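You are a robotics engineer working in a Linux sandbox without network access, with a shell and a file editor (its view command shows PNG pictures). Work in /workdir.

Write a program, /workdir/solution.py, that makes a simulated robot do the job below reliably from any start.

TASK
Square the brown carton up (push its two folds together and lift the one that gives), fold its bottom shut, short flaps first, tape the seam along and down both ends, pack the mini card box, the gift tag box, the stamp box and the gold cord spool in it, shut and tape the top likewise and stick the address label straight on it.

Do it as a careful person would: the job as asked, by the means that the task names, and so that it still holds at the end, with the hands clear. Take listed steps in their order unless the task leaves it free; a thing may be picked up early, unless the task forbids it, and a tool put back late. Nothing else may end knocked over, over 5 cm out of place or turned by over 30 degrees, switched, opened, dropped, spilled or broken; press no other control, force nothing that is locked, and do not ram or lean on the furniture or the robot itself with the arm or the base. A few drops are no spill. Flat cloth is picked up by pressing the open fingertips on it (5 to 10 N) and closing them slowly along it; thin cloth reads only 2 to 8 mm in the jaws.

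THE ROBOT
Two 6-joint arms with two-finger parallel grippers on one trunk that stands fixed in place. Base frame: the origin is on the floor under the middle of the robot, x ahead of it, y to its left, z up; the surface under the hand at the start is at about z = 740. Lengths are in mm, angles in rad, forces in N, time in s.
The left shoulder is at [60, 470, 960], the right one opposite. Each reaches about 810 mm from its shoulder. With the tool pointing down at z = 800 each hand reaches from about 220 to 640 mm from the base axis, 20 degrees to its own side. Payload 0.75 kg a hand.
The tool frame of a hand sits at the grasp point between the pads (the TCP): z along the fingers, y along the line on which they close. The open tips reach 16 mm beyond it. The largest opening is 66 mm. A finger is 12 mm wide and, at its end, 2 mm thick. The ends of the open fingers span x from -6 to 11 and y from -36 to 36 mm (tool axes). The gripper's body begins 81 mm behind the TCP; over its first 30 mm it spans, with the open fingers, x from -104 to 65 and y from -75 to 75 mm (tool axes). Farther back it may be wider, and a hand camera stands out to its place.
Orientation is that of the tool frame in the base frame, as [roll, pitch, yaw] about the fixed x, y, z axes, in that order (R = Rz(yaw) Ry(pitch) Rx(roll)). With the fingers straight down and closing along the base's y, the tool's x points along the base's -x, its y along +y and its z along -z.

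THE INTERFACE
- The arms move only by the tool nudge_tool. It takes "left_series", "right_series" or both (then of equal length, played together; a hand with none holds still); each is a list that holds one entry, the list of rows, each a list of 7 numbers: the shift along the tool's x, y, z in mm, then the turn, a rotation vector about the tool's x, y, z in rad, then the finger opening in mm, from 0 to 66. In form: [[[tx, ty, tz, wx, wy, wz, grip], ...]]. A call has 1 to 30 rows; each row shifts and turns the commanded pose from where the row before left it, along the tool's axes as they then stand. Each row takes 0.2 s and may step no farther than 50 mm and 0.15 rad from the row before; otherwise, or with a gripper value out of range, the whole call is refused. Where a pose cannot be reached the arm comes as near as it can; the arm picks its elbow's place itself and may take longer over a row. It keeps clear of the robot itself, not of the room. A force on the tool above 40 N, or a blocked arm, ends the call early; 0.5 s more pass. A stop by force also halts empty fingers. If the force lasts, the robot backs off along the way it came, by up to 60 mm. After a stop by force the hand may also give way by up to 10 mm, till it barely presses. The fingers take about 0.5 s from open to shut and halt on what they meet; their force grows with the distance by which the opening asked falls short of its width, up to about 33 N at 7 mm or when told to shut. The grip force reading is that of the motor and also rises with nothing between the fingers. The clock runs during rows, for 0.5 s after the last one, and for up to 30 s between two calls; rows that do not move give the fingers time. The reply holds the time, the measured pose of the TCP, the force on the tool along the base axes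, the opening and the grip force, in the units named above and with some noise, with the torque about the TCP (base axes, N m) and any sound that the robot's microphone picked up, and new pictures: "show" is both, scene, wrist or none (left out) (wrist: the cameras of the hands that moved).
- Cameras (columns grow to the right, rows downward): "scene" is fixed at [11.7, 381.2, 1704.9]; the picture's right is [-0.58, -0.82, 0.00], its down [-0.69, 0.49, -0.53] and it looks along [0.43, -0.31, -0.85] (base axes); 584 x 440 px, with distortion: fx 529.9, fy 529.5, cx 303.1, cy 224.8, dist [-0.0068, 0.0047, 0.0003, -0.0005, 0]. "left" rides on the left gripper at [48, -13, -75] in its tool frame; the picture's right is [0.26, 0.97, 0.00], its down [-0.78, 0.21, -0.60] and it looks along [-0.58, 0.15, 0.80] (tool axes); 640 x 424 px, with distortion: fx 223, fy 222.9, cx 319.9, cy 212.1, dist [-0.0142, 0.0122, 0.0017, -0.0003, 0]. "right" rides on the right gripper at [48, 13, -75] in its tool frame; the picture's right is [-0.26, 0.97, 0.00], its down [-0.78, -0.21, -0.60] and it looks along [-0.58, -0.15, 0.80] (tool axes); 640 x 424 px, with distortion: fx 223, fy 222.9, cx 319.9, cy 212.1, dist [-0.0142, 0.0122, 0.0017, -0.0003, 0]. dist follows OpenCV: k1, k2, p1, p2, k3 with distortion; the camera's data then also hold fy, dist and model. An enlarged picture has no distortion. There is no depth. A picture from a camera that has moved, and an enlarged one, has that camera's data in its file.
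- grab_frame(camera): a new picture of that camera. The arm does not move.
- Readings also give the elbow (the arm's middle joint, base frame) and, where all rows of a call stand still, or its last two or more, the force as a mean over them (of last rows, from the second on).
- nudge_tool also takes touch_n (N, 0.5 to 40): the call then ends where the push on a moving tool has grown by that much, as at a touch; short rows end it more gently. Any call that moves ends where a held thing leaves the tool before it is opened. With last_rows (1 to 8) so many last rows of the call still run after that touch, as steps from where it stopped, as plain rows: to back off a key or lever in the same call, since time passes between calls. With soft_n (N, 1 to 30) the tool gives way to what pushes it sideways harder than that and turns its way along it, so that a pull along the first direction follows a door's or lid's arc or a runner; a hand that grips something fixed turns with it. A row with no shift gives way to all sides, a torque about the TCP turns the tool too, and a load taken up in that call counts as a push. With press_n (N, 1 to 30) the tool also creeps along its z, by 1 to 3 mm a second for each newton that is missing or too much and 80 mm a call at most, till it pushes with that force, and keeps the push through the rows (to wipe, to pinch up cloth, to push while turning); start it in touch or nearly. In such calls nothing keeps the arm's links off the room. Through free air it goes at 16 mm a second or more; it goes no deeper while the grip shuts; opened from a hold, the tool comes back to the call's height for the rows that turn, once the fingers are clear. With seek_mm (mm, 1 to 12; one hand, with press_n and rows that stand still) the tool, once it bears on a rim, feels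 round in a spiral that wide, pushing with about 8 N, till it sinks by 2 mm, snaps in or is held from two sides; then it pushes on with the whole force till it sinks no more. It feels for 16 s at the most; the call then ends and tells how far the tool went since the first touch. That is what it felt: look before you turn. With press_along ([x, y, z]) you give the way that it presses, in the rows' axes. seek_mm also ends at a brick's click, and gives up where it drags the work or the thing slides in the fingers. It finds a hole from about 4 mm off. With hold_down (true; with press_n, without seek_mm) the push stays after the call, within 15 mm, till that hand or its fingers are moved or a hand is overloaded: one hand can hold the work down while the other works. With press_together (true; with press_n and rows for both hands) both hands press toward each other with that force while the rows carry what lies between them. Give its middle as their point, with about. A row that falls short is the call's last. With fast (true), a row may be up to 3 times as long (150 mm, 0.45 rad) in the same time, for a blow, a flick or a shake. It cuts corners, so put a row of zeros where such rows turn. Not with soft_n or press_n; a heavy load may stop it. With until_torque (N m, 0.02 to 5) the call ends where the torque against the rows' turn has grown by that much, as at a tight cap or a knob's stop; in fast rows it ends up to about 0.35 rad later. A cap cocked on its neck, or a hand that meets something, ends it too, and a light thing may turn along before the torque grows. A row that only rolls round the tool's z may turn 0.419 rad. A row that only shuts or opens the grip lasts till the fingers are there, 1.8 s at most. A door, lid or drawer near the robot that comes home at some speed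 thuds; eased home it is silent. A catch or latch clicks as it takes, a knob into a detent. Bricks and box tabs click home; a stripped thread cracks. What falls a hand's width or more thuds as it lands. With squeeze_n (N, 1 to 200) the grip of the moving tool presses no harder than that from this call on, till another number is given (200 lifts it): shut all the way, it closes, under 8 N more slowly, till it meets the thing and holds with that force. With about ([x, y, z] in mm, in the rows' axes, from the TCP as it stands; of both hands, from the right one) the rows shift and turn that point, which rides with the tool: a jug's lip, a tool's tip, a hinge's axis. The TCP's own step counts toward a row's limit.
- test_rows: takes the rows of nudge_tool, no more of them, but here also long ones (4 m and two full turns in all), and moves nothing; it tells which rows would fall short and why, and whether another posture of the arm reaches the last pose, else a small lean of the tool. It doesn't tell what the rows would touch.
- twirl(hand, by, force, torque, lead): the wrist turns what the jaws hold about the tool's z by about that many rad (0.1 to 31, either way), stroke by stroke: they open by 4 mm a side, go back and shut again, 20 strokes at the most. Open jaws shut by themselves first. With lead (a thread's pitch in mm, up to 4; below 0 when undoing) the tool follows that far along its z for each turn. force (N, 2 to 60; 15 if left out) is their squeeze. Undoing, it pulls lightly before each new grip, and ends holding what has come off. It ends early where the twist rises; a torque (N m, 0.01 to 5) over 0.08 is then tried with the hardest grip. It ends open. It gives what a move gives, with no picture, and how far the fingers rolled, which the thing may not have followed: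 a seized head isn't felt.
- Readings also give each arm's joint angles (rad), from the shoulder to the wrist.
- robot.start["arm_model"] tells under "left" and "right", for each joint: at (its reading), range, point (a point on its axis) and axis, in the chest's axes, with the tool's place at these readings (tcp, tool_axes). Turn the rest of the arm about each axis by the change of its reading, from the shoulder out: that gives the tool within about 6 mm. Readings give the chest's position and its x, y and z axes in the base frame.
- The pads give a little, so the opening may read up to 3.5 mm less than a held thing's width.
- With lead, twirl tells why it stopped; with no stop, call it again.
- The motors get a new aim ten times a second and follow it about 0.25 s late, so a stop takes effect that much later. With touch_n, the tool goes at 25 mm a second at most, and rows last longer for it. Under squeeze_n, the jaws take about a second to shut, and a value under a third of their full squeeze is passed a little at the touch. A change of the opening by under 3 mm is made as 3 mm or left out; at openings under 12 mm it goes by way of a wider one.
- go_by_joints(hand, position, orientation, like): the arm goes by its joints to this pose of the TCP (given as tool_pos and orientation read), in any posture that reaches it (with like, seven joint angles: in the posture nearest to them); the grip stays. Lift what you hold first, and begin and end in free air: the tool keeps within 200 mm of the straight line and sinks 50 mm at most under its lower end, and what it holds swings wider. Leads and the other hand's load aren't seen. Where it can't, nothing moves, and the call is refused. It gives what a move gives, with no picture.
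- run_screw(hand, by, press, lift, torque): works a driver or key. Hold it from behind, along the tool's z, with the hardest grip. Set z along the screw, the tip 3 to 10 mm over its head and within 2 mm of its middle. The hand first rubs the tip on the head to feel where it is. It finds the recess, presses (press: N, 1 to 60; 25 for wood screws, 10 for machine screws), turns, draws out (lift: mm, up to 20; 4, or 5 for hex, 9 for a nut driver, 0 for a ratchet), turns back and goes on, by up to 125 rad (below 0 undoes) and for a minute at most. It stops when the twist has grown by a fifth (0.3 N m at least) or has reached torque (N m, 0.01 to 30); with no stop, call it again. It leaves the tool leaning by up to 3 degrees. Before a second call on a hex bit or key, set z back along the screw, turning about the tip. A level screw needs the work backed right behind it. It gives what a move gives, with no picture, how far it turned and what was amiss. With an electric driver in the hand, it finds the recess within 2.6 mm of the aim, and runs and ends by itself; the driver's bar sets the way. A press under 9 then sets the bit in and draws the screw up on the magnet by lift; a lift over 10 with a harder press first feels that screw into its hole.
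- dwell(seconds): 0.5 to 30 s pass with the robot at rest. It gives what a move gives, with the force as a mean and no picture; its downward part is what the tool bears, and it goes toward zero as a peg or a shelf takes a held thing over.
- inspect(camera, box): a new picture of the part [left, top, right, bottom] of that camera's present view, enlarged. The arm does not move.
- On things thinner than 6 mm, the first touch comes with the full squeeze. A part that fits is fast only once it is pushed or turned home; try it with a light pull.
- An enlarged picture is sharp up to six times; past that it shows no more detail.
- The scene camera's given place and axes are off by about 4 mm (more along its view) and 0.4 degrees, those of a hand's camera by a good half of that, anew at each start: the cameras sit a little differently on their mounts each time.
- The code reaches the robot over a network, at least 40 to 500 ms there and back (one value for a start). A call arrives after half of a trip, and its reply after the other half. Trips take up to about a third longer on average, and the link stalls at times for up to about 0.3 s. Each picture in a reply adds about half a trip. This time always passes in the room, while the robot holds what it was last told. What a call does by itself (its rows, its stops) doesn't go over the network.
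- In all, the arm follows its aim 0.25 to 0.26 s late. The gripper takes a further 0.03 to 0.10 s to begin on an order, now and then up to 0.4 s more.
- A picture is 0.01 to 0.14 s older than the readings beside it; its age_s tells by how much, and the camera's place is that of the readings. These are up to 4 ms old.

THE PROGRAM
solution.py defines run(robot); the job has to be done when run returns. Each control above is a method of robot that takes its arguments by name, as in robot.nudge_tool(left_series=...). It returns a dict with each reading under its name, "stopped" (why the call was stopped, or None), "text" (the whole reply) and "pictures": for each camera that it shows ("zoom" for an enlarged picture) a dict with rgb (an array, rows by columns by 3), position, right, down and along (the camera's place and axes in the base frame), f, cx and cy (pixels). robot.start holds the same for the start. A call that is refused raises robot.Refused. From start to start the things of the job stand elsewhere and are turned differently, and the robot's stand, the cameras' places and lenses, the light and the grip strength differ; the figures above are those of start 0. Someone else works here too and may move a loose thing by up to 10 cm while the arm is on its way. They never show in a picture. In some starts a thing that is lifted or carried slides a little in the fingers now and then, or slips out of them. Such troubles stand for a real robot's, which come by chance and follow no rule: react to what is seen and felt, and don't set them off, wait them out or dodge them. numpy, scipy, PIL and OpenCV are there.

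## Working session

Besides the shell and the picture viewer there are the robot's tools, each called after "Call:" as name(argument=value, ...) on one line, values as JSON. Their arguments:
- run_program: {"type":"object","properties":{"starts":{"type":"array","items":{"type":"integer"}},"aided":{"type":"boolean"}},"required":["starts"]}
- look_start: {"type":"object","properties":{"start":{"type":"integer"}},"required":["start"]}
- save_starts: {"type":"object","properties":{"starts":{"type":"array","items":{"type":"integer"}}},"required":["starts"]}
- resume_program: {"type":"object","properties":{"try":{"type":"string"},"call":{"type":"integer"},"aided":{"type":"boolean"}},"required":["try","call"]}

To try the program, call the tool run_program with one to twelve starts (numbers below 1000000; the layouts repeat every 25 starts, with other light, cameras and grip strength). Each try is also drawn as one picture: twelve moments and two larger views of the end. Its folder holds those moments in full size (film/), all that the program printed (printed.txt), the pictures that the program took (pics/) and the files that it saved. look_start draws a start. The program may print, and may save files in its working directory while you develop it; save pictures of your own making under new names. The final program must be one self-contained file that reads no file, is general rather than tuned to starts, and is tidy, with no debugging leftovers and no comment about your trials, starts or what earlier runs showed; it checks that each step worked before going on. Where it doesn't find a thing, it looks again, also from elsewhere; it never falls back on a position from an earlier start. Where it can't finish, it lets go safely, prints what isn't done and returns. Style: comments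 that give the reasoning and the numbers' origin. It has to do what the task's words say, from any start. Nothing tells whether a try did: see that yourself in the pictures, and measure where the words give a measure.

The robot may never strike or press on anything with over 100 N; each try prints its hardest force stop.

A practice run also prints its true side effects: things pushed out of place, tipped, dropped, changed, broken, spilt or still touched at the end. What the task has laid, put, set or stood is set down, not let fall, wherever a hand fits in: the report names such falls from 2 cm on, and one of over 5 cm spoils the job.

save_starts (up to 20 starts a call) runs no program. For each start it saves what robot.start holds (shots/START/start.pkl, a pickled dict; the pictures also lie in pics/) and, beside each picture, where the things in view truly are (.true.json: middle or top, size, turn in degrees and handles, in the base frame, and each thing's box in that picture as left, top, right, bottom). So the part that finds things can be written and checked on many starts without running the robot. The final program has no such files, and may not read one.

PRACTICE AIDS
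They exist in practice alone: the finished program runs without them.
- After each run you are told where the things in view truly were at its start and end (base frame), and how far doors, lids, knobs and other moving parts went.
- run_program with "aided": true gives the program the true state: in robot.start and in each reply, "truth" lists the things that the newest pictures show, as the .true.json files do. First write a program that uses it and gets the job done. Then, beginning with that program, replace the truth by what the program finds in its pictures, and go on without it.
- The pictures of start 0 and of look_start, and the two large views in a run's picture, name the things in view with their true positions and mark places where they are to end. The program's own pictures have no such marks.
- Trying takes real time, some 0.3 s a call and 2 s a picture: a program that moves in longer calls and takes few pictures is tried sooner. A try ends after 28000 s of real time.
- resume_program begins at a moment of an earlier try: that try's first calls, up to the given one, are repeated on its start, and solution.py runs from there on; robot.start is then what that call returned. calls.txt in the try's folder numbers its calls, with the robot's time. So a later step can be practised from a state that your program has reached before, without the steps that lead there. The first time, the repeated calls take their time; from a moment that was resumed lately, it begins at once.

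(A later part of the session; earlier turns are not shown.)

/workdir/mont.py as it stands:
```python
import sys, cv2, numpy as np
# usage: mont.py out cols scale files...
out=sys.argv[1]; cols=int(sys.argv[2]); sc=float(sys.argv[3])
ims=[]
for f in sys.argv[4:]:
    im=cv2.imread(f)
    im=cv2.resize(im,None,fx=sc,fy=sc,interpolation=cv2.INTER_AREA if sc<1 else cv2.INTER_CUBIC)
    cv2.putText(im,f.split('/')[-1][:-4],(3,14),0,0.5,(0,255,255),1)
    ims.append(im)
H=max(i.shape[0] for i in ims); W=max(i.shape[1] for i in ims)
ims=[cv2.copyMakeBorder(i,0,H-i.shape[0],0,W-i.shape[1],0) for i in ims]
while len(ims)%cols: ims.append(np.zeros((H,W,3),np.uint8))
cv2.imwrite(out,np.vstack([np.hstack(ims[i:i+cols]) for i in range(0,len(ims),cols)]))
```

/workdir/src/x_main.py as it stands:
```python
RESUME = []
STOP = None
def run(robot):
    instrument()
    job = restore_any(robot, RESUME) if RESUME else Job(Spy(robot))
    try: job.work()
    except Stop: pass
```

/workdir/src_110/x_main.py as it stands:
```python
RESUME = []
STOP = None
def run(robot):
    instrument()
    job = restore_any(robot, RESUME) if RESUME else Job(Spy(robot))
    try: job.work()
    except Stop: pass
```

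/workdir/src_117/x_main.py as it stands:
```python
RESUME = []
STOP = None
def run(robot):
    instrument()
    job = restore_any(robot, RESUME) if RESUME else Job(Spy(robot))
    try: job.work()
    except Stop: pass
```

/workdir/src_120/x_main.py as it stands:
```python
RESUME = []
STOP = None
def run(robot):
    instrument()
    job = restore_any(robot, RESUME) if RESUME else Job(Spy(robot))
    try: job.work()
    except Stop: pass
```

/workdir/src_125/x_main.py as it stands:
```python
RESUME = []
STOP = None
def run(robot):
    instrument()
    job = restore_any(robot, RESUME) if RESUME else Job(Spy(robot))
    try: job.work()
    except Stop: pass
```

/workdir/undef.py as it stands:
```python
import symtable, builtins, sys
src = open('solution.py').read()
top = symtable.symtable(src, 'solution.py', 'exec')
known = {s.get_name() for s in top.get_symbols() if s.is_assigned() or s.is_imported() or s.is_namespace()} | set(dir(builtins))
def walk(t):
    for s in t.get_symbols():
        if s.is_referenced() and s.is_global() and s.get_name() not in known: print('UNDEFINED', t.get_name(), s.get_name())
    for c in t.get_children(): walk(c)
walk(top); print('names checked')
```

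```bash
cd /workdir && for f in runs/1[0-2]*/log.txt; do grep -m2 "adjusted" $f | tail -n +2 | sed "s|^|$f|"; done | awk '{print $1, $3, $4}' | sort -k3,3nr | head -4;  for f in runs/1[0-2]*/log.txt; do grep -m2 "adjusted" $f | tail -n +2 | sed "s|^|$f|"; done | awk '{print $1, $3, $4}' | sort -k2,2nr | head -3; grep -n "def carton_tracks" -A22 src/g_see.py; sed -n 200,290p src/c_rig.py
```

```text
runs/120_start323/log.txt 23.22 156.73
runs/114_start279/log.txt 21.69 151.04
runs/103_start223/log.txt 22.75 134.61
runs/109_start254/log.txt 21.55 114.19
runs/117_start309/log.txt 31.80 85.45
runs/102_start200/log.txt 31.07 79.68
runs/104_start235/log.txt 29.84 39.39
302:def carton_tracks(sights, carton):
303-    """Tracks for the calibration: the middles of the carton's boards, as each single sight shows them."""
304-    def shape(x):
305-        return carton.but(T=moved(carton.T, x)).boxes()
306-
307-    tracks = []
308-    for k, sight in enumerate(sights):
309-        x, _, share = fit([sight], shape, [8, 8, 5, 1, 1, 2], [])
310-        P = np.array([T[:3, 3] for T, _ in shape(x)])
311-        tracks += [(n, k, *sight.view.project(P[n]), 0.7, carton.boxes()[n][0][2, 3])
312-                   for n in np.flatnonzero(sight.shows(P)) if share > FOUND]
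313-    return np.reshape(tracks, (-1, 6))
314-
315-
316-def search_carton(sights, guesses, others, reach, turns=ASKEW):
317-    """As fit_carton, for a carton that is shaped like one of the guesses but may stand well off its place. The open
318-    tube looks alike from both ends, so a later guess has to be clearly better than an earlier one."""
319-    best = None, 0, 0
320-    for guess in guesses:
321-        for F in search(sights, guess.thing()._replace(turns=turns), pose(guess.T[:3, 3]), reach, 40.0):
322-            found = fit_carton(sights, guess.carried(F), others)
323-            if found[1] > 1.1 * best[1]:
324-                best = found
            series = {h + "_series": [[self.arms[h].row(q) for q in qs[first:first + 30]]] for h, qs in joints.items()}
            reply = self.call("nudge_tool", **series, **options)
            if reply["stopped"] or "out of reach" in reply["text"]:
                print("A move ended early: %s." % (reply["stopped"] or "out of reach"))
                self.anchor()
                return False
        return True

    def move(self, speed=150.0, spin=0.6, rest=0, squeeze=None, **paths):
        """Straight moves through the given poses; both hands pass their poses at the same moments."""
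        paths = {h: [self.arms[h].aim] + (list(p) if isinstance(p, list) else [p]) for h, p in paths.items()}
        legs = max(len(p) for p in paths.values())
        paths = {h: p + p[-1:] * (legs - len(p)) for h, p in paths.items()}
        steps = np.max([[self.arms[h].leg(a, b) for a, b in zip(p, p[1:])] for h, p in paths.items()], 0)
        clock = np.r_[0, np.cumsum(np.maximum((steps / [speed, spin, JOINT_SPEED]).max(1), 1e-3))]
        # Every corner of a long leg gets a row of its own; short legs are run through.
        marks = [0.0]
        for a, b in zip(clock, clock[1:]):
            if b - marks[-1] > 0.6 * ROW_S or b == clock[-1]:
                rows = max(1, int(np.ceil((b - marks[-1]) / ROW_S - 0.05)))
                marks += np.linspace(marks[-1], b, rows + 1)[1:].tolist()
        joints = {}
        for h, path in paths.items():
            chain, q, joints[h] = self.arms[h].chain, self.arms[h].aim_q, []
            for t in marks[1:] + marks[-1:] * rest:
                k = min(np.searchsorted(clock, t - 1e-9) - 1, legs - 2)
                q = chain.inverse(blend(path[k], path[k + 1], (t - clock[k]) / (clock[k + 1] - clock[k])), q)
                joints[h].append(q)
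        return self.play(joints, **({} if squeeze is None else {"squeeze_n": squeeze}))

    def rows_of(self, rest=0, pace=0.45, **ways):
        """Postures, one a row, that take the arms through these true joint angles and end together."""
        joints = {}
        for h, way in ways.items():
            arm, joints[h] = self.arms[h], []
            for a, b in zip([arm.aim_q] + way, way):
                poses = [arm.chain.forward(k) for k in np.linspace(a, b, 9)]
                far, turn = np.array([gap(*pair) for pair in zip(poses, poses[1:])]).max(0) * 8
                count = max(np.abs(b - a).max() / (2 * pace * ROW_S), far / (100 * pace), turn / (0.3 * pace))
                joints[h] += list(np.linspace(a, b, int(count) + 3)[1:])
        count = max(len(qs) for qs in joints.values()) + 1 + rest
        return {h: qs + qs[-1:] * (count - len(qs)) for h, qs in joints.items()}

    def jump(self, hand, q):
        """Let the robot plan the way to these true joint angles; this may change the wrist posture."""
        arm = self.arms[hand]
        arm.bias = np.zeros(6)
        T = arm.order(q)
        try:
            reply = self.call("go_by_joints", hand=hand, position=T[:3, 3].tolist(),
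                              orientation=Rotation.from_matrix(T[:3, :3]).as_euler("xyz").tolist(),
                              like=arm.chain.reading(q - arm.offset))
        except Trouble as refusal:
            reply = {"stopped": str(refusal)}
        if reply["stopped"]:
            print("A move ended early: %s." % reply["stopped"])
            arm.resume()
            return False
        arm.command = T
        arm.aim_q = arm.chain.inverse(arm.aim, arm.q)
        return True

    def anchor(self, rise=0.0):
        """Fix the commanded pose by a move to it. Rows count from it, but a stop changes it and no reading tells it."""
        for arm in self.arms.values():
            arm.resume()
        for h, arm in self.arms.items():
            self.jump(h, arm.q - [0, rise, 0, 0, 0, 0])

    def settle(self, *hands, tolerance=1.2, tries=3):
        """In free air, trim the commands till the tools stand at their aims."""
        for _ in range(tries):
            late = [arm for h, arm in self.arms.items()
                    if h in hands and gap(arm.now, arm.aim) @ np.array([1, 100]) > tolerance + 0.5]
            if not late:
                return
            for arm in late:
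                error = arm.aim_q - arm.q
                error[np.abs(error) < 0.0012] = 0
                arm.bias = arm.bias + 0.8 * error
                arm.drag = np.where(error == 0, arm.drag, np.sign(error) * JOINT_DRAG)
            if not self.play({arm.name: [arm.aim_q] * 3 for arm in late}):
                raise Trouble("a hand is blocked")

    def fingers(self, squeeze=None, rows=4, **widths):
        """Open or shut the jaws; they take up to 4 rows for it, and 6 under a set squeeze."""
        for h, width in widths.items():
            self.arms[h].grip = width
        self.play({h: [self.arms[h].aim_q] * rows for h in widths},
                  **({} if squeeze is None else {"squeeze_n": squeeze}))
```

```bash
cd /workdir && diff src/x_main.py src/main_std.txt; python3 final.py && python3 undef.py; wc solution.py; awk 'length>120' solution.py | wc -l; grep -n -i -E "NOTE\(|truth|trial|start [0-9]+|run [0-9]+" solution.py | head; diff solution.py src_125/solution_125.py
```

```text
2908 lines; longest 120 over 120: 0
names checked
  2908  21192 156366 solution.py
0
598,600c598
<             # Outside the view the patch is blank, which would pass for a perfect match.
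<             alike = patches[1].std() > 2 and cv2.matchTemplate(*patches, cv2.TM_CCOEFF_NORMED)[0, 0] > 0.8
<             if alike and found[n] and np.linalg.norm(a - b) < 8:
---
>             if found[n] and np.linalg.norm(a - b) < 8 and cv2.matchTemplate(*patches, cv2.TM_CCOEFF_NORMED)[0, 0] > 0.8:
610c608
<     """Bundle adjustment: sets joint offsets and camera mounts, and returns the corners.
---
>     """Bundle adjustment: sets joint offsets and camera mounts, and returns the corners and the rays' miss (mm).
652,654c650
<     for scale in (1.0, accuracy, accuracy, accuracy):       # before the first fit, all rays are as far off
<         miss = np.linalg.norm(misses(x)[0], axis=1) / scale
<         trust = 1 / (1 + (miss / (2.5 * np.median(miss))) ** 4)
---
>     for _ in range(4):
656,659c652,654
<     miss, points = misses(x)
<     # Wrong offsets would send the arms astray, so errors of many times their expected size are not taken over.
<     if np.median(np.linalg.norm(miss, axis=1)) > 1 or np.abs(x).max() > 10:
<         raise Trouble("the views do not agree on the arms' errors")
---
>         miss = np.linalg.norm(misses(x)[0], axis=1)
>         trust = 1 / (1 + (miss / accuracy / (2.5 * np.median(miss / accuracy))) ** 4)
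>     points = misses(x)[1]
667c662
<     return points
---
>     return points, np.median(miss)
702a698
>     points, miss = adjust(rig, views, tracks)
704,706c700,701
<         if sum(n >= 15 for n, view in zip(counts, views) if view.name == h) < 4:
<             raise Trouble("the %s hand has seen too little of the leaflet" % h)
<     points = adjust(rig, views, tracks)
---
>         if sum(n >= 15 for n, view in zip(counts, views) if view.name == h) < 4 or miss > 1.0:
>             raise Trouble("the %s arm could not be calibrated" % h)
```

Call:
run_program(starts=[333])

```text
start 333: the program ran to its end; ended at 1582 s after 738 calls; force stops 0; side effects: none; picture: runs/126_start333/film.png
truly, at the start (base frame, mm): brown carton middle [434.0, 131.0, 742.0], turned -108.0 degrees; mini card box middle [516.0, 368.0, 761.0], turned -96.0 degrees; brown carton inside top [392.0, 145.0, 823.0], turned -108.0 degrees; gift tag box middle [426.0, 376.0, 758.0], turned -101.0 degrees; stamp box middle [346.0, 437.0, 759.0], turned -94.0 degrees; gold cord spool middle [333.0, 343.0, 761.0], turned 82.0 degrees; address label middle [335.0, -395.0, 815.0], turned -92.0 degrees; brown carton back bottom flap middle [299.0, 7.0, 751.0], turned to 0.0 degrees (shut 90.0, open 0.0); brown carton back wall middle [385.0, -21.0, 751.0], turned to 178.0 degrees (shut 90.0, open 0.0); brown carton back top flap middle [472.0, -49.0, 751.0], turned to 0.0 degrees (shut 90.0, open 0.0); brown carton front bottom flap middle [347.0, 159.0, 742.0], turned to 0.0 degrees (shut 90.0, open 0.0); goods tray middle [427.0, 381.0, 745.0], turned -98.0 degrees; brown carton left bottom flap middle [360.0, 186.0, 748.0], turned to 0.0 degrees (shut 90.0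, open 0.0); brown carton left wall middle [443.0, 160.0, 748.0], turned to 2.0 degrees (shut 90.0, open 0.0); red tape gun middle [424.0, -230.0, 769.0], turned -8.0 degrees; brown carton front top flap middle [521.0, 103.0, 742.0], turned to 0.0 degrees (shut 90.0, open 0.0)
truly, at the end (base frame, mm): brown carton middle [469.0, 62.0, 792.0], turned -35.0 degrees; address label middle [403.0, -39.0, 845.0], turned 55.0 degrees; brown carton left top flap middle [368.0, 35.0, 839.0], turned to 89.9 degrees (shut 90.0, open 0.0); brown carton back top flap middle [404.0, -43.0, 843.0], turned to 90.2 degrees (shut 90.0, open 0.0); brown carton front top flap middle [446.0, 28.0, 843.0], turned to 90.2 degrees (shut 90.0, open 0.0); brown carton right top flap middle [482.0, -49.0, 839.0], turned to 90.0 degrees (shut 90.0, open 0.0); brown carton left wall middle [333.0, 57.0, 792.0], turned to 87.6 degrees (shut 90.0, open 0.0); brown carton back wall middle [381.0, -76.0, 792.0], turned to 92.4 degrees (shut 90.0, open 0.0); red tape gun middle [431.0, -237.0, 769.0], turned -9.0 degrees; brown carton right wall middle [517.0, -72.0, 792.0], turned to 87.6 degrees (shut 90.0, open 0.0); label feeder middle [361.0, -396.0, 777.0], turned -92.0 degrees; brown carton left bottom flap middle [368.0, 35.0, 745.0], turned to 89.7 degrees (shut 90.0, open 0.0); brown carton front bottom flap middle [446.0, 28.0, 742.0], turned to 90.0 degrees (shut 90.0, open 0.0); goods tray middle [427.0, 381.0, 745.0], turned -98.0 degrees
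truly, parts that move: brown carton back bottom flap turns from 90 (shut) to 0 (open) degrees: 0 at the start, -43.2 to 90.4 on the way, 90 at the end; brown carton back wall turns from 90 (shut) to 0 (open) degrees: 178 at the start, 45 to 178 on the way, 92.4 at the end; brown carton back top flap turns from 90 (shut) to 0 (open) degrees: 0 at the start, -48.1 to 90.3 on the way, 90.2 at the end; brown carton front bottom flap turns from 90 (shut) to 0 (open) degrees: 0 at the start, -49.1 to 90.4 on the way, 90 at the end; brown carton left bottom flap turns from 90 (shut) to 0 (open) degrees: 0 at the start, 0 to 151.9 on the way, 89.7 at the end; brown carton left wall turns from 90 (shut) to 0 (open) degrees: 2 at the start, 2 to 135 on the way, 87.6 at the end; brown carton front top flap turns from 90 (shut) to 0 (open) degrees: 0 at the start, -41.8 to 90.3 on the way, 90.2 at the end; brown carton left top flap turns from 90 (shut) to 0 (open) degrees: 0 at the start, 0 to 109.8 on the way, 89.9 at the end
A move ended early: stopped in row 4 (right hand): the held thing left the tool; the commanded pose is now the measured one.
The carton is packed, taped and labelled; the label is 0.7 degrees off the seam.
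```

```bash
cd /workdir && mkdir -p src_126 && cp src/*.py src_126/ && cp solution.py src_126/solution_126.py; python3 mont.py v/b.png 4 0.5 $(for r in runs/125_*; do ls $r/pics/*.png | sort -V | tail -2 | head -1; done)
```

```text
(no output)
```

View /workdir/runs/126_start333/film.png

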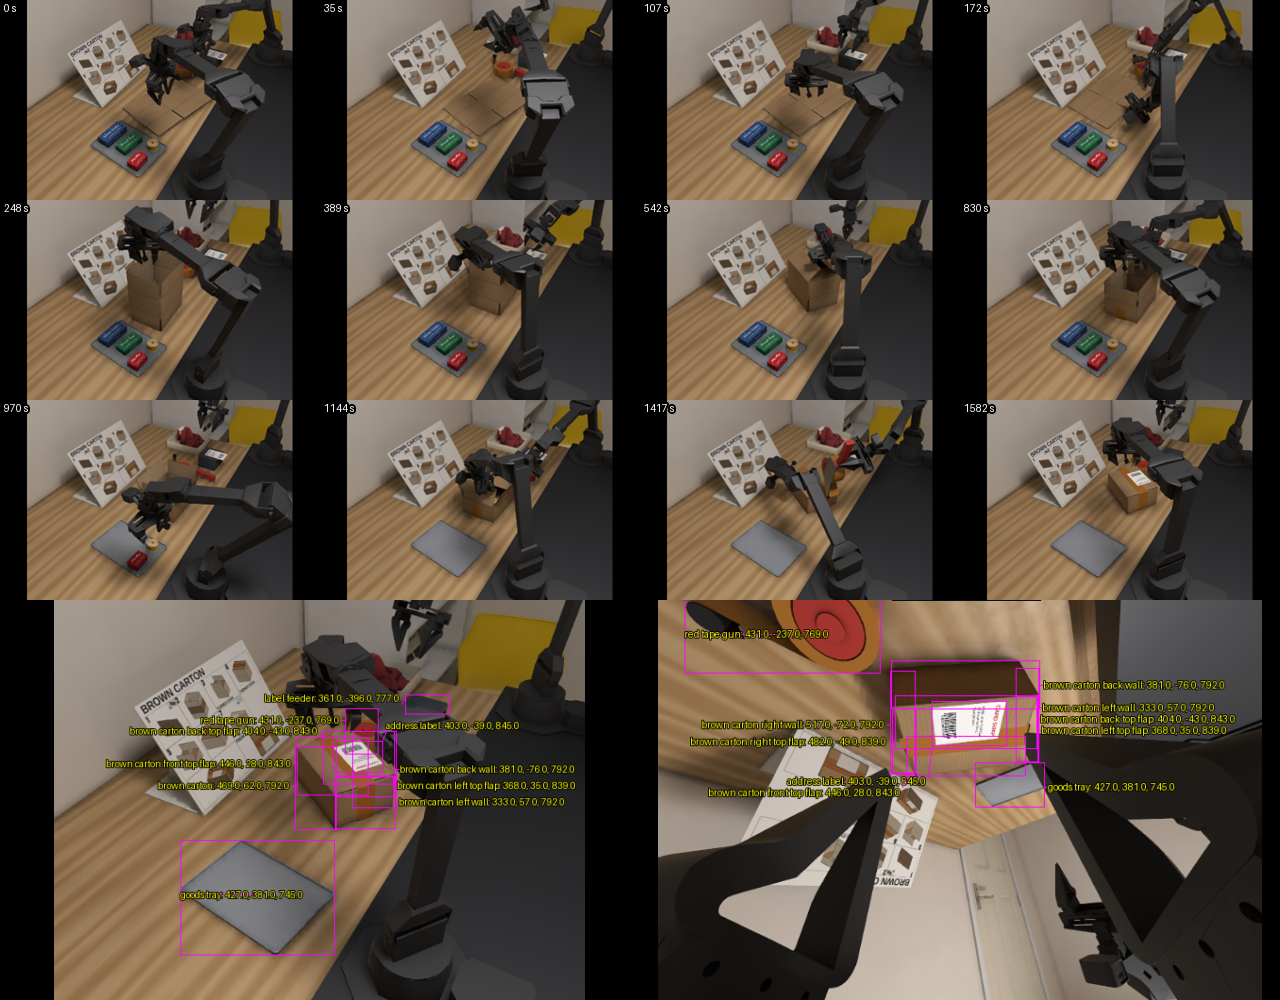

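View /workdir/v/b.png

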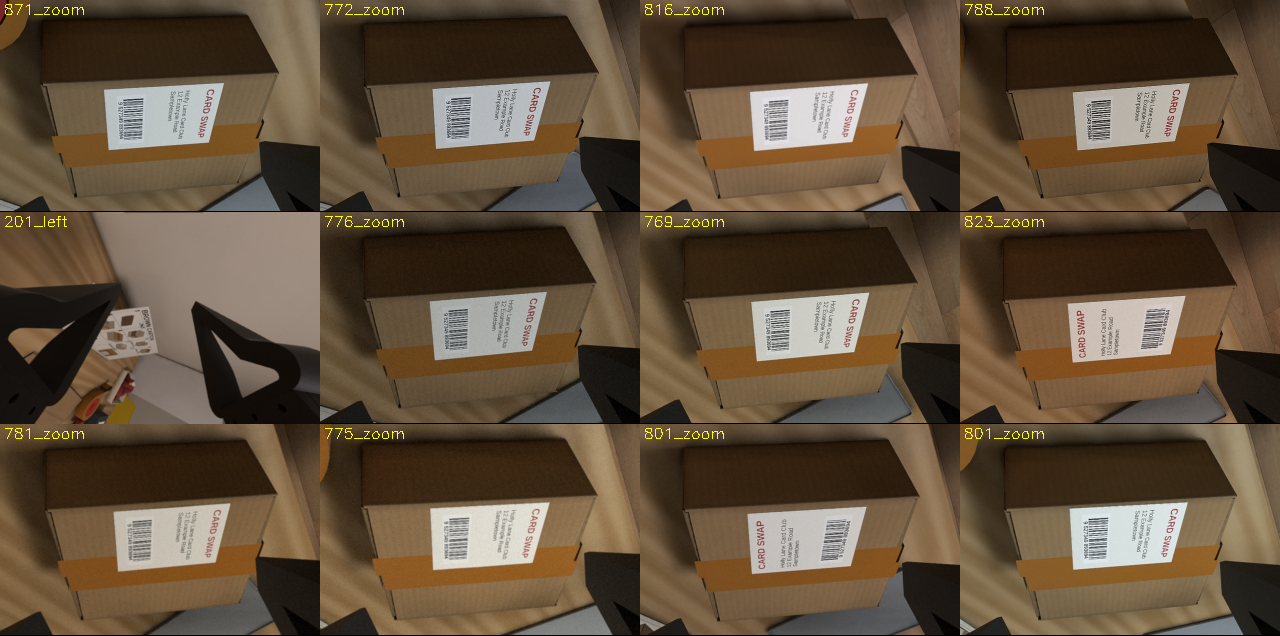

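Call:
run_program(starts=[341,342,343,344,345,346,347,348,349,350,351,352])

```text
start 341: the program ran to its end; ended at 1526 s after 767 calls; force stops 0; side effects: none; picture: runs/127_start341/film.png
truly, at the start (base frame, mm): brown carton middle [458.0, 49.0, 742.0], turned -104.0 degrees; mini card box middle [601.0, 287.0, 761.0], turned -95.0 degrees; brown carton inside top [415.0, 60.0, 823.0], turned -104.0 degrees; gift tag box middle [511.0, 293.0, 758.0], turned -100.0 degrees; stamp box middle [429.0, 351.0, 759.0], turned -93.0 degrees; gold cord spool middle [418.0, 257.0, 761.0], turned 83.0 degrees; address label middle [431.0, -539.0, 815.0], turned -77.0 degrees; goods tray middle [511.0, 298.0, 745.0], turned -97.0 degrees; brown carton back bottom flap middle [332.0, -84.0, 751.0], turned to 0.0 degrees (shut 90.0, open 0.0); brown carton right bottom flap middle [328.0, -114.0, 745.0], turned to -0.0 degrees (shut 90.0, open 0.0); brown carton left bottom flap middle [381.0, 100.0, 748.0], turned to 0.0 degrees (shut 90.0, open 0.0); brown carton back wall middle [420.0, -106.0, 751.0], turned to 178.0 degrees (shut 90.0, open 0.0); brown carton left wall middle [466.0, 79.0, 748.0], turned to 2.0 degrees (shut 90.0, open 0.0); brown carton right wall middle [413.0, -135.0, 745.0], turned to 2.0 degrees (shut 90.0, open 0.0); brown carton front bottom flap middle [370.0, 71.0, 742.0], turned to 0.0 degrees (shut 90.0, open 0.0); brown carton left top flap middle [551.0, 58.0, 748.0], turned to 0.0 degrees (shut 90.0, open 0.0)
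truly, at the end (base frame, mm): brown carton middle [466.0, 59.0, 792.0], turned -36.0 degrees; address label middle [399.0, -41.0, 845.0], turned -126.0 degrees; brown carton left top flap middle [364.0, 34.0, 839.0], turned to 89.9 degrees (shut 90.0, open 0.0); brown carton back top flap middle [399.0, -45.0, 843.0], turned to 90.2 degrees (shut 90.0, open 0.0); brown carton front top flap middle [442.0, 26.0, 843.0], turned to 90.2 degrees (shut 90.0, open 0.0); brown carton left wall middle [330.0, 56.0, 792.0], turned to 87.7 degrees (shut 90.0, open 0.0); brown carton back wall middle [375.0, -77.0, 792.0], turned to 92.3 degrees (shut 90.0, open 0.0); brown carton right top flap middle [477.0, -53.0, 837.0], turned to 92.9 degrees (shut 90.0, open 0.0); brown carton right wall middle [511.0, -75.0, 792.0], turned to 87.7 degrees (shut 90.0, open 0.0); goods tray middle [511.0, 298.0, 745.0], turned -97.0 degrees; red tape gun middle [543.0, -347.0, 769.0], turned -8.0 degrees
truly, parts that move: brown carton back bottom flap turns from 90 (shut) to 0 (open) degrees: 0 at the start, -42.8 to 90.4 on the way, 90 at the end; brown carton right bottom flap turns from 90 (shut) to 0 (open) degrees: -0 at the start, -0.1 to 154.5 on the way, 89.7 at the end; brown carton left bottom flap turns from 90 (shut) to 0 (open) degrees: 0 at the start, 0 to 151.6 on the way, 89.7 at the end; brown carton back wall turns from 90 (shut) to 0 (open) degrees: 178 at the start, 45 to 178 on the way, 92.3 at the end; brown carton left wall turns from 90 (shut) to 0 (open) degrees: 2 at the start, 2 to 135 on the way, 87.7 at the end; brown carton right wall turns from 90 (shut) to 0 (open) degrees: 2 at the start, 2 to 135 on the way, 87.7 at the end; brown carton front bottom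 flap turns from 90 (shut) to 0 (open) degrees: 0 at the start, -48.6 to 90.3 on the way, 90 at the end; brown carton left top flap turns from 90 (shut) to 0 (open) degrees: 0 at the start, 0 to 109.7 on the way, 89.9 at the end
A move ended early: stopped in row 7 (right hand): the held thing left the tool; the commanded pose is now the measured one.
Trouble: a move did not run through.
The carton is packed, taped and labelled; the label is 0.4 degrees off the seam.

start 342: the program ran to its end; ended at 1324 s after 737 calls; force stops 0; side effects: none; picture: runs/127_start342/film.png
truly, at the start (base frame, mm): brown carton middle [487.0, 179.0, 742.0], turned -89.0 degrees; mini card box middle [614.0, 421.0, 761.0], turned -105.0 degrees; brown carton inside top [442.0, 179.0, 823.0], turned -89.0 degrees; gift tag box middle [527.0, 443.0, 758.0], turned -110.0 degrees; stamp box middle [457.0, 514.0, 759.0], turned -103.0 degrees; gold cord spool middle [429.0, 423.0, 761.0], turned 73.0 degrees; address label middle [427.0, -383.0, 815.0], turned -57.0 degrees; brown carton back bottom flap middle [399.0, 18.0, 751.0], turned to 0.0 degrees (shut 90.0, open 0.0); brown carton back wall middle [490.0, 20.0, 751.0], turned to 178.0 degrees (shut 90.0, open 0.0); brown carton left bottom flap middle [399.0, 208.0, 748.0], turned to 0.0 degrees (shut 90.0, open 0.0); goods tray middle [528.0, 447.0, 745.0], turned -107.0 degrees; brown carton front bottom flap middle [396.0, 178.0, 742.0], turned to 0.0 degrees (shut 90.0, open 0.0); brown carton left wall middle [486.0, 210.0, 748.0], turned to 2.0 degrees (shut 90.0, open 0.0); red tape gun middle [489.0, -197.0, 769.0], turned -1.0 degrees; brown carton back top flap middle [582.0,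 22.0, 751.0], turned to 0.0 degrees (shut 90.0, open 0.0); brown carton left top flap middle [574.0, 211.0, 748.0], turned to 0.0 degrees (shut 90.0, open 0.0)
truly, at the end (base frame, mm): brown carton middle [468.0, 86.0, 792.0], turned -36.0 degrees; address label middle [403.0, -15.0, 845.0], turned -127.0 degrees; brown carton left top flap middle [366.0, 61.0, 839.0], turned to 89.9 degrees (shut 90.0, open 0.0); brown carton back top flap middle [401.0, -17.0, 843.0], turned to 90.2 degrees (shut 90.0, open 0.0); brown carton front top flap middle [444.0, 53.0, 843.0], turned to 90.2 degrees (shut 90.0, open 0.0); brown carton right top flap middle [479.0, -25.0, 839.0], turned to 89.9 degrees (shut 90.0, open 0.0); brown carton left wall middle [332.0, 84.0, 792.0], turned to 87.6 degrees (shut 90.0, open 0.0); brown carton back wall middle [377.0, -50.0, 792.0], turned to 92.4 degrees (shut 90.0, open 0.0); red tape gun middle [496.0, -196.0, 769.0], turned 1.0 degrees; brown carton right wall middle [513.0, -48.0, 792.0], turned to 87.6 degrees (shut 90.0, open 0.0); label feeder middle [449.0, -369.0, 777.0], turned -57.0 degrees; goods tray middle [528.0, 447.0, 745.0], turned -107.0 degrees
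truly, parts that move: brown carton back bottom flap turns from 90 (shut) to 0 (open) degrees: 0 at the start, -41.5 to 90.4 on the way, 90 at the end; brown carton back wall turns from 90 (shut) to 0 (open) degrees: 178 at the start, 45 to 178 on the way, 92.4 at the end; brown carton left bottom flap turns from 90 (shut) to 0 (open) degrees: 0 at the start, 0 to 152.1 on the way, 89.7 at the end; brown carton front bottom flap turns from 90 (shut) to 0 (open) degrees: 0 at the start, -49.1 to 90.4 on the way, 90 at the end; brown carton left wall turns from 90 (shut) to 0 (open) degrees: 2 at the start, 2 to 135 on the way, 87.6 at the end; brown carton back top flap turns from 90 (shut) to 0 (open) degrees: 0 at the start, -48.5 to 90.4 on the way, 90.2 at the end; brown carton left top flap turns from 90 (shut) to 0 (open) degrees: 0 at the start, 0 to 109.8 on the way, 89.9 at the end; brown carton front top flap turns from 90 (shut) to 0 (open) degrees: 0 at the start, -42 to 90.3 on the way, 90.2 at the end
The carton is packed, taped and labelled; the label is 0.3 degrees off the seam.

start 343: the program ran to its end; ended at 1359 s after 727 calls; force stops 0; side effects: none; picture: runs/127_start343/film.png
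truly, at the start (base frame, mm): brown carton middle [448.0, 137.0, 742.0], turned -86.0 degrees; mini card box middle [540.0, 370.0, 761.0], turned -104.0 degrees; brown carton inside top [403.0, 134.0, 823.0], turned -86.0 degrees; gift tag box middle [452.0, 391.0, 758.0], turned -109.0 degrees; stamp box middle [381.0, 461.0, 759.0], turned -102.0 degrees; gold cord spool middle [354.0, 370.0, 761.0], turned 74.0 degrees; address label middle [376.0, -417.0, 815.0], turned -117.0 degrees; brown carton back bottom flap middle [368.0, -29.0, 751.0], turned to 0.0 degrees (shut 90.0, open 0.0); goods tray middle [453.0, 395.0, 745.0], turned -106.0 degrees; brown carton front bottom flap middle [356.0, 131.0, 742.0], turned to 0.0 degrees (shut 90.0, open 0.0); brown carton left bottom flap middle [358.0, 161.0, 748.0], turned to 0.0 degrees (shut 90.0, open 0.0); brown carton back wall middle [459.0, -22.0, 751.0], turned to 178.0 degrees (shut 90.0, open 0.0); brown carton left wall middle [445.0, 167.0, 748.0], turned to 2.0 degrees (shut 90.0, open 0.0); brown carton left top flap middle [533.0, 174.0, 748.0], turned to 0.0 degrees (shut 90.0, open 0.0); brown carton front top flap middle [539.0, 144.0, 742.0], turned to 0.0 degrees (shut 90.0, open 0.0); brown carton back top flap middle [550.0, -16.0, 751.0], turned to 0.0 degrees (shut 90.0, open 0.0)
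truly, at the end (base frame, mm): brown carton middle [463.0, 57.0, 792.0], turned -36.0 degrees; address label middle [394.0, -42.0, 845.0], turned 55.0 degrees; brown carton left top flap middle [361.0, 31.0, 839.0], turned to 89.9 degrees (shut 90.0, open 0.0); brown carton back top flap middle [397.0, -47.0, 843.0], turned to 90.2 degrees (shut 90.0, open 0.0); brown carton front top flap middle [440.0, 24.0, 843.0], turned to 90.2 degrees (shut 90.0, open 0.0); brown carton right top flap middle [475.0, -54.0, 839.0], turned to 90.0 degrees (shut 90.0, open 0.0); brown carton left wall middle [327.0, 54.0, 792.0], turned to 87.6 degrees (shut 90.0, open 0.0); brown carton back wall middle [373.0, -80.0, 792.0], turned to 92.4 degrees (shut 90.0, open 0.0); red tape gun middle [465.0, -224.0, 769.0], turned 1.0 degrees; brown carton right wall middle [509.0, -77.0, 792.0], turned to 87.6 degrees (shut 90.0, open 0.0); label feeder middle [399.0, -429.0, 777.0], turned -117.0 degrees; goods tray middle [453.0, 395.0, 745.0], turned -106.0 degrees
truly, parts that move: brown carton back bottom flap turns from 90 (shut) to 0 (open) degrees: 0 at the start, -41.6 to 90.4 on the way, 90 at the end; brown carton front bottom flap turns from 90 (shut) to 0 (open) degrees: 0 at the start, -48.4 to 90.3 on the way, 90 at the end; brown carton left bottom flap turns from 90 (shut) to 0 (open) degrees: 0 at the start, 0 to 151.7 on the way, 89.7 at the end; brown carton back wall turns from 90 (shut) to 0 (open) degrees: 178 at the start, 45 to 178 on the way, 92.4 at the end; brown carton left wall turns from 90 (shut) to 0 (open) degrees: 2 at the start, 2 to 135 on the way, 87.6 at the end; brown carton left top flap turns from 90 (shut) to 0 (open) degrees: 0 at the start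, 0 to 109.7 on the way, 89.9 at the end; brown carton front top flap turns from 90 (shut) to 0 (open) degrees: 0 at the start, -40.3 to 90.3 on the way, 90.2 at the end; brown carton back top flap turns from 90 (shut) to 0 (open) degrees: 0 at the start, -48.7 to 90.3 on the way, 90.2 at the end
The carton is packed, taped and labelled; the label is 0.3 degrees off the seam.

start 344: the program ran to its end; ended at 1462 s after 724 calls; force stops 0; side effects: none; picture: runs/127_start344/film.png
truly, at the start (base frame, mm): brown carton middle [466.0, 109.0, 742.0], turned -95.0 degrees; mini card box middle [595.0, 383.0, 761.0], turned -100.0 degrees; brown carton inside top [422.0, 113.0, 823.0], turned -95.0 degrees; gift tag box middle [506.0, 397.0, 758.0], turned -105.0 degrees; stamp box middle [430.0, 462.0, 759.0], turned -98.0 degrees; gold cord spool middle [410.0, 370.0, 761.0], turned 78.0 degrees; address label middle [435.0, -397.0, 815.0], turned -89.0 degrees; brown carton back bottom flap middle [361.0, -42.0, 751.0], turned to 0.0 degrees (shut 90.0, open 0.0); brown carton back wall middle [452.0, -50.0, 751.0], turned to 178.0 degrees (shut 90.0, open 0.0); brown carton front bottom flap middle [375.0, 117.0, 742.0], turned to 0.0 degrees (shut 90.0, open 0.0); brown carton back top flap middle [543.0, -58.0, 751.0], turned to 0.0 degrees (shut 90.0, open 0.0); brown carton left bottom flap middle [382.0, 147.0, 748.0], turned to 0.0 degrees (shut 90.0, open 0.0); brown carton left wall middle [469.0, 139.0, 748.0], turned to 2.0 degrees (shut 90.0, open 0.0); red tape gun middle [478.0, -239.0, 769.0], turned 3.0 degrees; goods tray middle [507.0, 402.0, 745.0], turned -102.0 degrees; brown carton front top flap middle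 [557.0, 101.0, 742.0], turned to 0.0 degrees (shut 90.0, open 0.0)
truly, at the end (base frame, mm): brown carton middle [479.0, 57.0, 792.0], turned -36.0 degrees; address label middle [410.0, -43.0, 845.0], turned 54.0 degrees; brown carton left top flap middle [377.0, 32.0, 839.0], turned to 89.9 degrees (shut 90.0, open 0.0); brown carton back top flap middle [412.0, -46.0, 843.0], turned to 90.2 degrees (shut 90.0, open 0.0); brown carton front top flap middle [455.0, 24.0, 843.0], turned to 90.2 degrees (shut 90.0, open 0.0); brown carton right top flap middle [491.0, -54.0, 839.0], turned to 90.3 degrees (shut 90.0, open 0.0); brown carton back wall middle [389.0, -79.0, 792.0], turned to 92.4 degrees (shut 90.0, open 0.0); brown carton left wall middle [343.0, 55.0, 792.0], turned to 87.6 degrees (shut 90.0, open 0.0); red tape gun middle [495.0, -237.0, 769.0], turned 12.0 degrees; brown carton right wall middle [525.0, -77.0, 792.0], turned to 87.6 degrees (shut 90.0, open 0.0); brown carton left bottom flap middle [377.0, 32.0, 745.0], turned to 89.7 degrees (shut 90.0, open 0.0); label feeder middle [461.0, -397.0, 777.0], turned -89.0 degrees; goods tray middle [507.0, 402.0, 745.0], turned -102.0 degrees
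truly, parts that move: brown carton back bottom flap turns from 90 (shut) to 0 (open) degrees: 0 at the start, -43.6 to 90.4 on the way, 90 at the end; brown carton back wall turns from 90 (shut) to 0 (open) degrees: 178 at the start, 45 to 178 on the way, 92.4 at the end; brown carton front bottom flap turns from 90 (shut) to 0 (open) degrees: 0 at the start, -48.4 to 90.4 on the way, 90 at the end; brown carton back top flap turns from 90 (shut) to 0 (open) degrees: 0 at the start, -47.7 to 90.3 on the way, 90.2 at the end; brown carton left bottom flap turns from 90 (shut) to 0 (open) degrees: 0 at the start, 0 to 151.5 on the way, 89.7 at the end; brown carton left wall turns from 90 (shut) to 0 (open) degrees: 2 at the start, 2 to 135 on the way, 87.6 at the end; brown carton front top flap turns from 90 (shut) to 0 (open) degrees: 0 at the start, -41.5 to 90.3 on the way, 90.2 at the end; brown carton left top flap turns from 90 (shut) to 0 (open) degrees: 0 at the start, 0 to 109.7 on the way, 89.9 at the end
The carton is packed, taped and labelled; the label is 0.2 degrees off the seam.

start 345: the program ran to its end; ended at 1417 s after 732 calls; force stops 0; side effects: none; picture: runs/127_start345/film.png
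truly, at the start (base frame, mm): brown carton middle [432.0, 30.0, 742.0], turned -90.0 degrees; mini card box middle [505.0, 285.0, 761.0], turned -86.0 degrees; brown carton inside top [387.0, 30.0, 823.0], turned -90.0 degrees; gift tag box middle [416.0, 277.0, 758.0], turned -91.0 degrees; stamp box middle [326.0, 322.0, 759.0], turned -84.0 degrees; gold cord spool middle [329.0, 227.0, 761.0], turned 92.0 degrees; address label middle [346.0, -517.0, 815.0], turned -98.0 degrees; goods tray middle [415.0, 282.0, 745.0], turned -88.0 degrees; brown carton back bottom flap middle [340.0, -129.0, 751.0], turned to 0.0 degrees (shut 90.0, open 0.0); brown carton right bottom flap middle [343.0, -160.0, 745.0], turned to -0.0 degrees (shut 90.0, open 0.0); brown carton left bottom flap middle [345.0, 60.0, 748.0], turned to 0.0 degrees (shut 90.0, open 0.0); brown carton front bottom flap middle [341.0, 30.0, 742.0], turned to 0.0 degrees (shut 90.0, open 0.0); brown carton left wall middle [432.0, 60.0, 748.0], turned to 2.0 degrees (shut 90.0, open 0.0); brown carton back wall middle [431.0, -130.0, 751.0], turned to 178.0 degrees (shut 90.0, open 0.0); brown carton right wall middle [431.0, -161.0, 745.0], turned to 2.0 degrees (shut 90.0, open 0.0); brown carton left top flap middle [520.0, 59.0, 748.0], turned to 0.0 degrees (shut 90.0, open 0.0)
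truly, at the end (base frame, mm): brown carton middle [472.0, 58.0, 792.0], turned -36.0 degrees; address label middle [407.0, -42.0, 845.0], turned 55.0 degrees; brown carton left top flap middle [370.0, 33.0, 839.0], turned to 89.9 degrees (shut 90.0, open 0.0); brown carton back top flap middle [405.0, -45.0, 843.0], turned to 90.2 degrees (shut 90.0, open 0.0); brown carton front top flap middle [448.0, 25.0, 843.0], turned to 90.2 degrees (shut 90.0, open 0.0); brown carton back wall middle [382.0, -78.0, 792.0], turned to 92.4 degrees (shut 90.0, open 0.0); brown carton right top flap middle [484.0, -53.0, 837.0], turned to 93.4 degrees (shut 90.0, open 0.0); brown carton left wall middle [336.0, 55.0, 792.0], turned to 87.6 degrees (shut 90.0, open 0.0); red tape gun middle [424.0, -313.0, 769.0], turned -16.0 degrees; brown carton right wall middle [517.0, -75.0, 792.0], turned to 87.6 degrees (shut 90.0, open 0.0); goods tray middle [415.0, 282.0, 745.0], turned -88.0 degrees; label feeder middle [371.0, -521.0, 777.0], turned -98.0 degrees
truly, parts that move: brown carton back bottom flap turns from 90 (shut) to 0 (open) degrees: 0 at the start, -44.1 to 90.4 on the way, 90 at the end; brown carton right bottom flap turns from 90 (shut) to 0 (open) degrees: -0 at the start, -0.1 to 154.4 on the way, 89.7 at the end; brown carton left bottom flap turns from 90 (shut) to 0 (open) degrees: 0 at the start, 0 to 151.6 on the way, 89.7 at the end; brown carton front bottom flap turns from 90 (shut) to 0 (open) degrees: 0 at the start, -48.4 to 90.4 on the way, 90 at the end; brown carton left wall turns from 90 (shut) to 0 (open) degrees: 2 at the start, 2 to 135 on the way, 87.6 at the end; brown carton back wall turns from 90 (shut) to 0 (open) degrees: 178 at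 the start, 45 to 178 on the way, 92.4 at the end; brown carton right wall turns from 90 (shut) to 0 (open) degrees: 2 at the start, 2 to 135 on the way, 87.6 at the end; brown carton left top flap turns from 90 (shut) to 0 (open) degrees: 0 at the start, 0 to 109.6 on the way, 89.9 at the end
The carton is packed, taped and labelled; the label is 0.8 degrees off the seam.

start 346: the program ran to its end; ended at 1389 s after 733 calls; force stops 0; side effects: none; picture: runs/127_start346/film.png
truly, at the start (base frame, mm): brown carton middle [399.0, 60.0, 742.0], turned -84.0 degrees; mini card box middle [480.0, 320.0, 761.0], turned -90.0 degrees; brown carton inside top [355.0, 55.0, 823.0], turned -84.0 degrees; gift tag box middle [390.0, 318.0, 758.0], turned -95.0 degrees; stamp box middle [304.0, 370.0, 759.0], turned -88.0 degrees; gold cord spool middle [300.0, 275.0, 761.0], turned 88.0 degrees; address label middle [347.0, -482.0, 815.0], turned -93.0 degrees; goods tray middle [390.0, 323.0, 745.0], turned -92.0 degrees; brown carton back bottom flap middle [325.0, -109.0, 751.0], turned to 0.0 degrees (shut 90.0, open 0.0); brown carton back wall middle [415.0, -100.0, 751.0], turned to 178.0 degrees (shut 90.0, open 0.0); brown carton front bottom flap middle [308.0, 50.0, 742.0], turned to 0.0 degrees (shut 90.0, open 0.0); brown carton left bottom flap middle [309.0, 81.0, 748.0], turned to 0.0 degrees (shut 90.0, open 0.0); brown carton left wall middle [396.0, 90.0, 748.0], turned to 2.0 degrees (shut 90.0, open 0.0); brown carton back top flap middle [506.0, -90.0, 751.0], turned to 0.0 degrees (shut 90.0, open 0.0); brown carton left top flap middle [483.0, 98.0, 748.0], turned to 0.0 degrees (shut 90.0, open 0.0); red tape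 gun middle [433.0, -279.0, 769.0], turned 16.0 degrees
truly, at the end (base frame, mm): brown carton middle [467.0, 52.0, 792.0], turned -36.0 degrees; stamp box middle [418.0, 27.0, 796.0], turned -35.0 degrees; address label middle [398.0, -49.0, 845.0], turned -127.0 degrees; brown carton left top flap middle [365.0, 28.0, 839.0], turned to 89.9 degrees (shut 90.0, open 0.0); brown carton back top flap middle [400.0, -51.0, 843.0], turned to 90.2 degrees (shut 90.0, open 0.0); brown carton front top flap middle [443.0, 19.0, 843.0], turned to 90.2 degrees (shut 90.0, open 0.0); brown carton right top flap middle [478.0, -59.0, 839.0], turned to 90.0 degrees (shut 90.0, open 0.0); brown carton back wall middle [376.0, -84.0, 792.0], turned to 92.4 degrees (shut 90.0, open 0.0); brown carton left wall middle [331.0, 50.0, 792.0], turned to 87.6 degrees (shut 90.0, open 0.0); red tape gun middle [441.0, -283.0, 769.0], turned 16.0 degrees; brown carton right wall middle [512.0, -82.0, 792.0], turned to 87.6 degrees (shut 90.0, open 0.0); goods tray middle [390.0, 323.0, 745.0], turned -92.0 degrees; brown carton left bottom flap middle [365.0, 28.0, 745.0], turned to 89.7 degrees (shut 90.0, open 0.0); brown carton front bottom flap middle [443.0, 19.0, 742.0], turned to 90.0 degrees (shut 90.0, open 0.0); label feeder middle [373.0, -484.0, 777.0], turned -93.0 degrees
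truly, parts that move: brown carton back bottom flap turns from 90 (shut) to 0 (open) degrees: 0 at the start, -44 to 90.4 on the way, 90 at the end; brown carton back wall turns from 90 (shut) to 0 (open) degrees: 178 at the start, 45 to 178 on the way, 92.4 at the end; brown carton front bottom flap turns from 90 (shut) to 0 (open) degrees: 0 at the start, -48.3 to 90.4 on the way, 90 at the end; brown carton left bottom flap turns from 90 (shut) to 0 (open) degrees: 0 at the start, 0 to 151.1 on the way, 89.7 at the end; brown carton left wall turns from 90 (shut) to 0 (open) degrees: 2 at the start, 2 to 135 on the way, 87.6 at the end; brown carton back top flap turns from 90 (shut) to 0 (open) degrees: 0 at the start, -48.5 to 90.3 on the way, 90.2 at the end; brown carton left top flap turns from 90 (shut) to 0 (open) degrees: 0 at the start, 0 to 109.6 on the way, 89.9 at the end; brown carton front top flap turns from 90 (shut) to 0 (open) degrees: 0 at the start, -41.7 to 90.3 on the way, 90.2 at the end
The carton is packed, taped and labelled; the label is 0.9 degrees off the seam.

start 347: the program ran to its end; ended at 1469 s after 723 calls; force stops 0; side effects: none; picture: runs/127_start347/film.png
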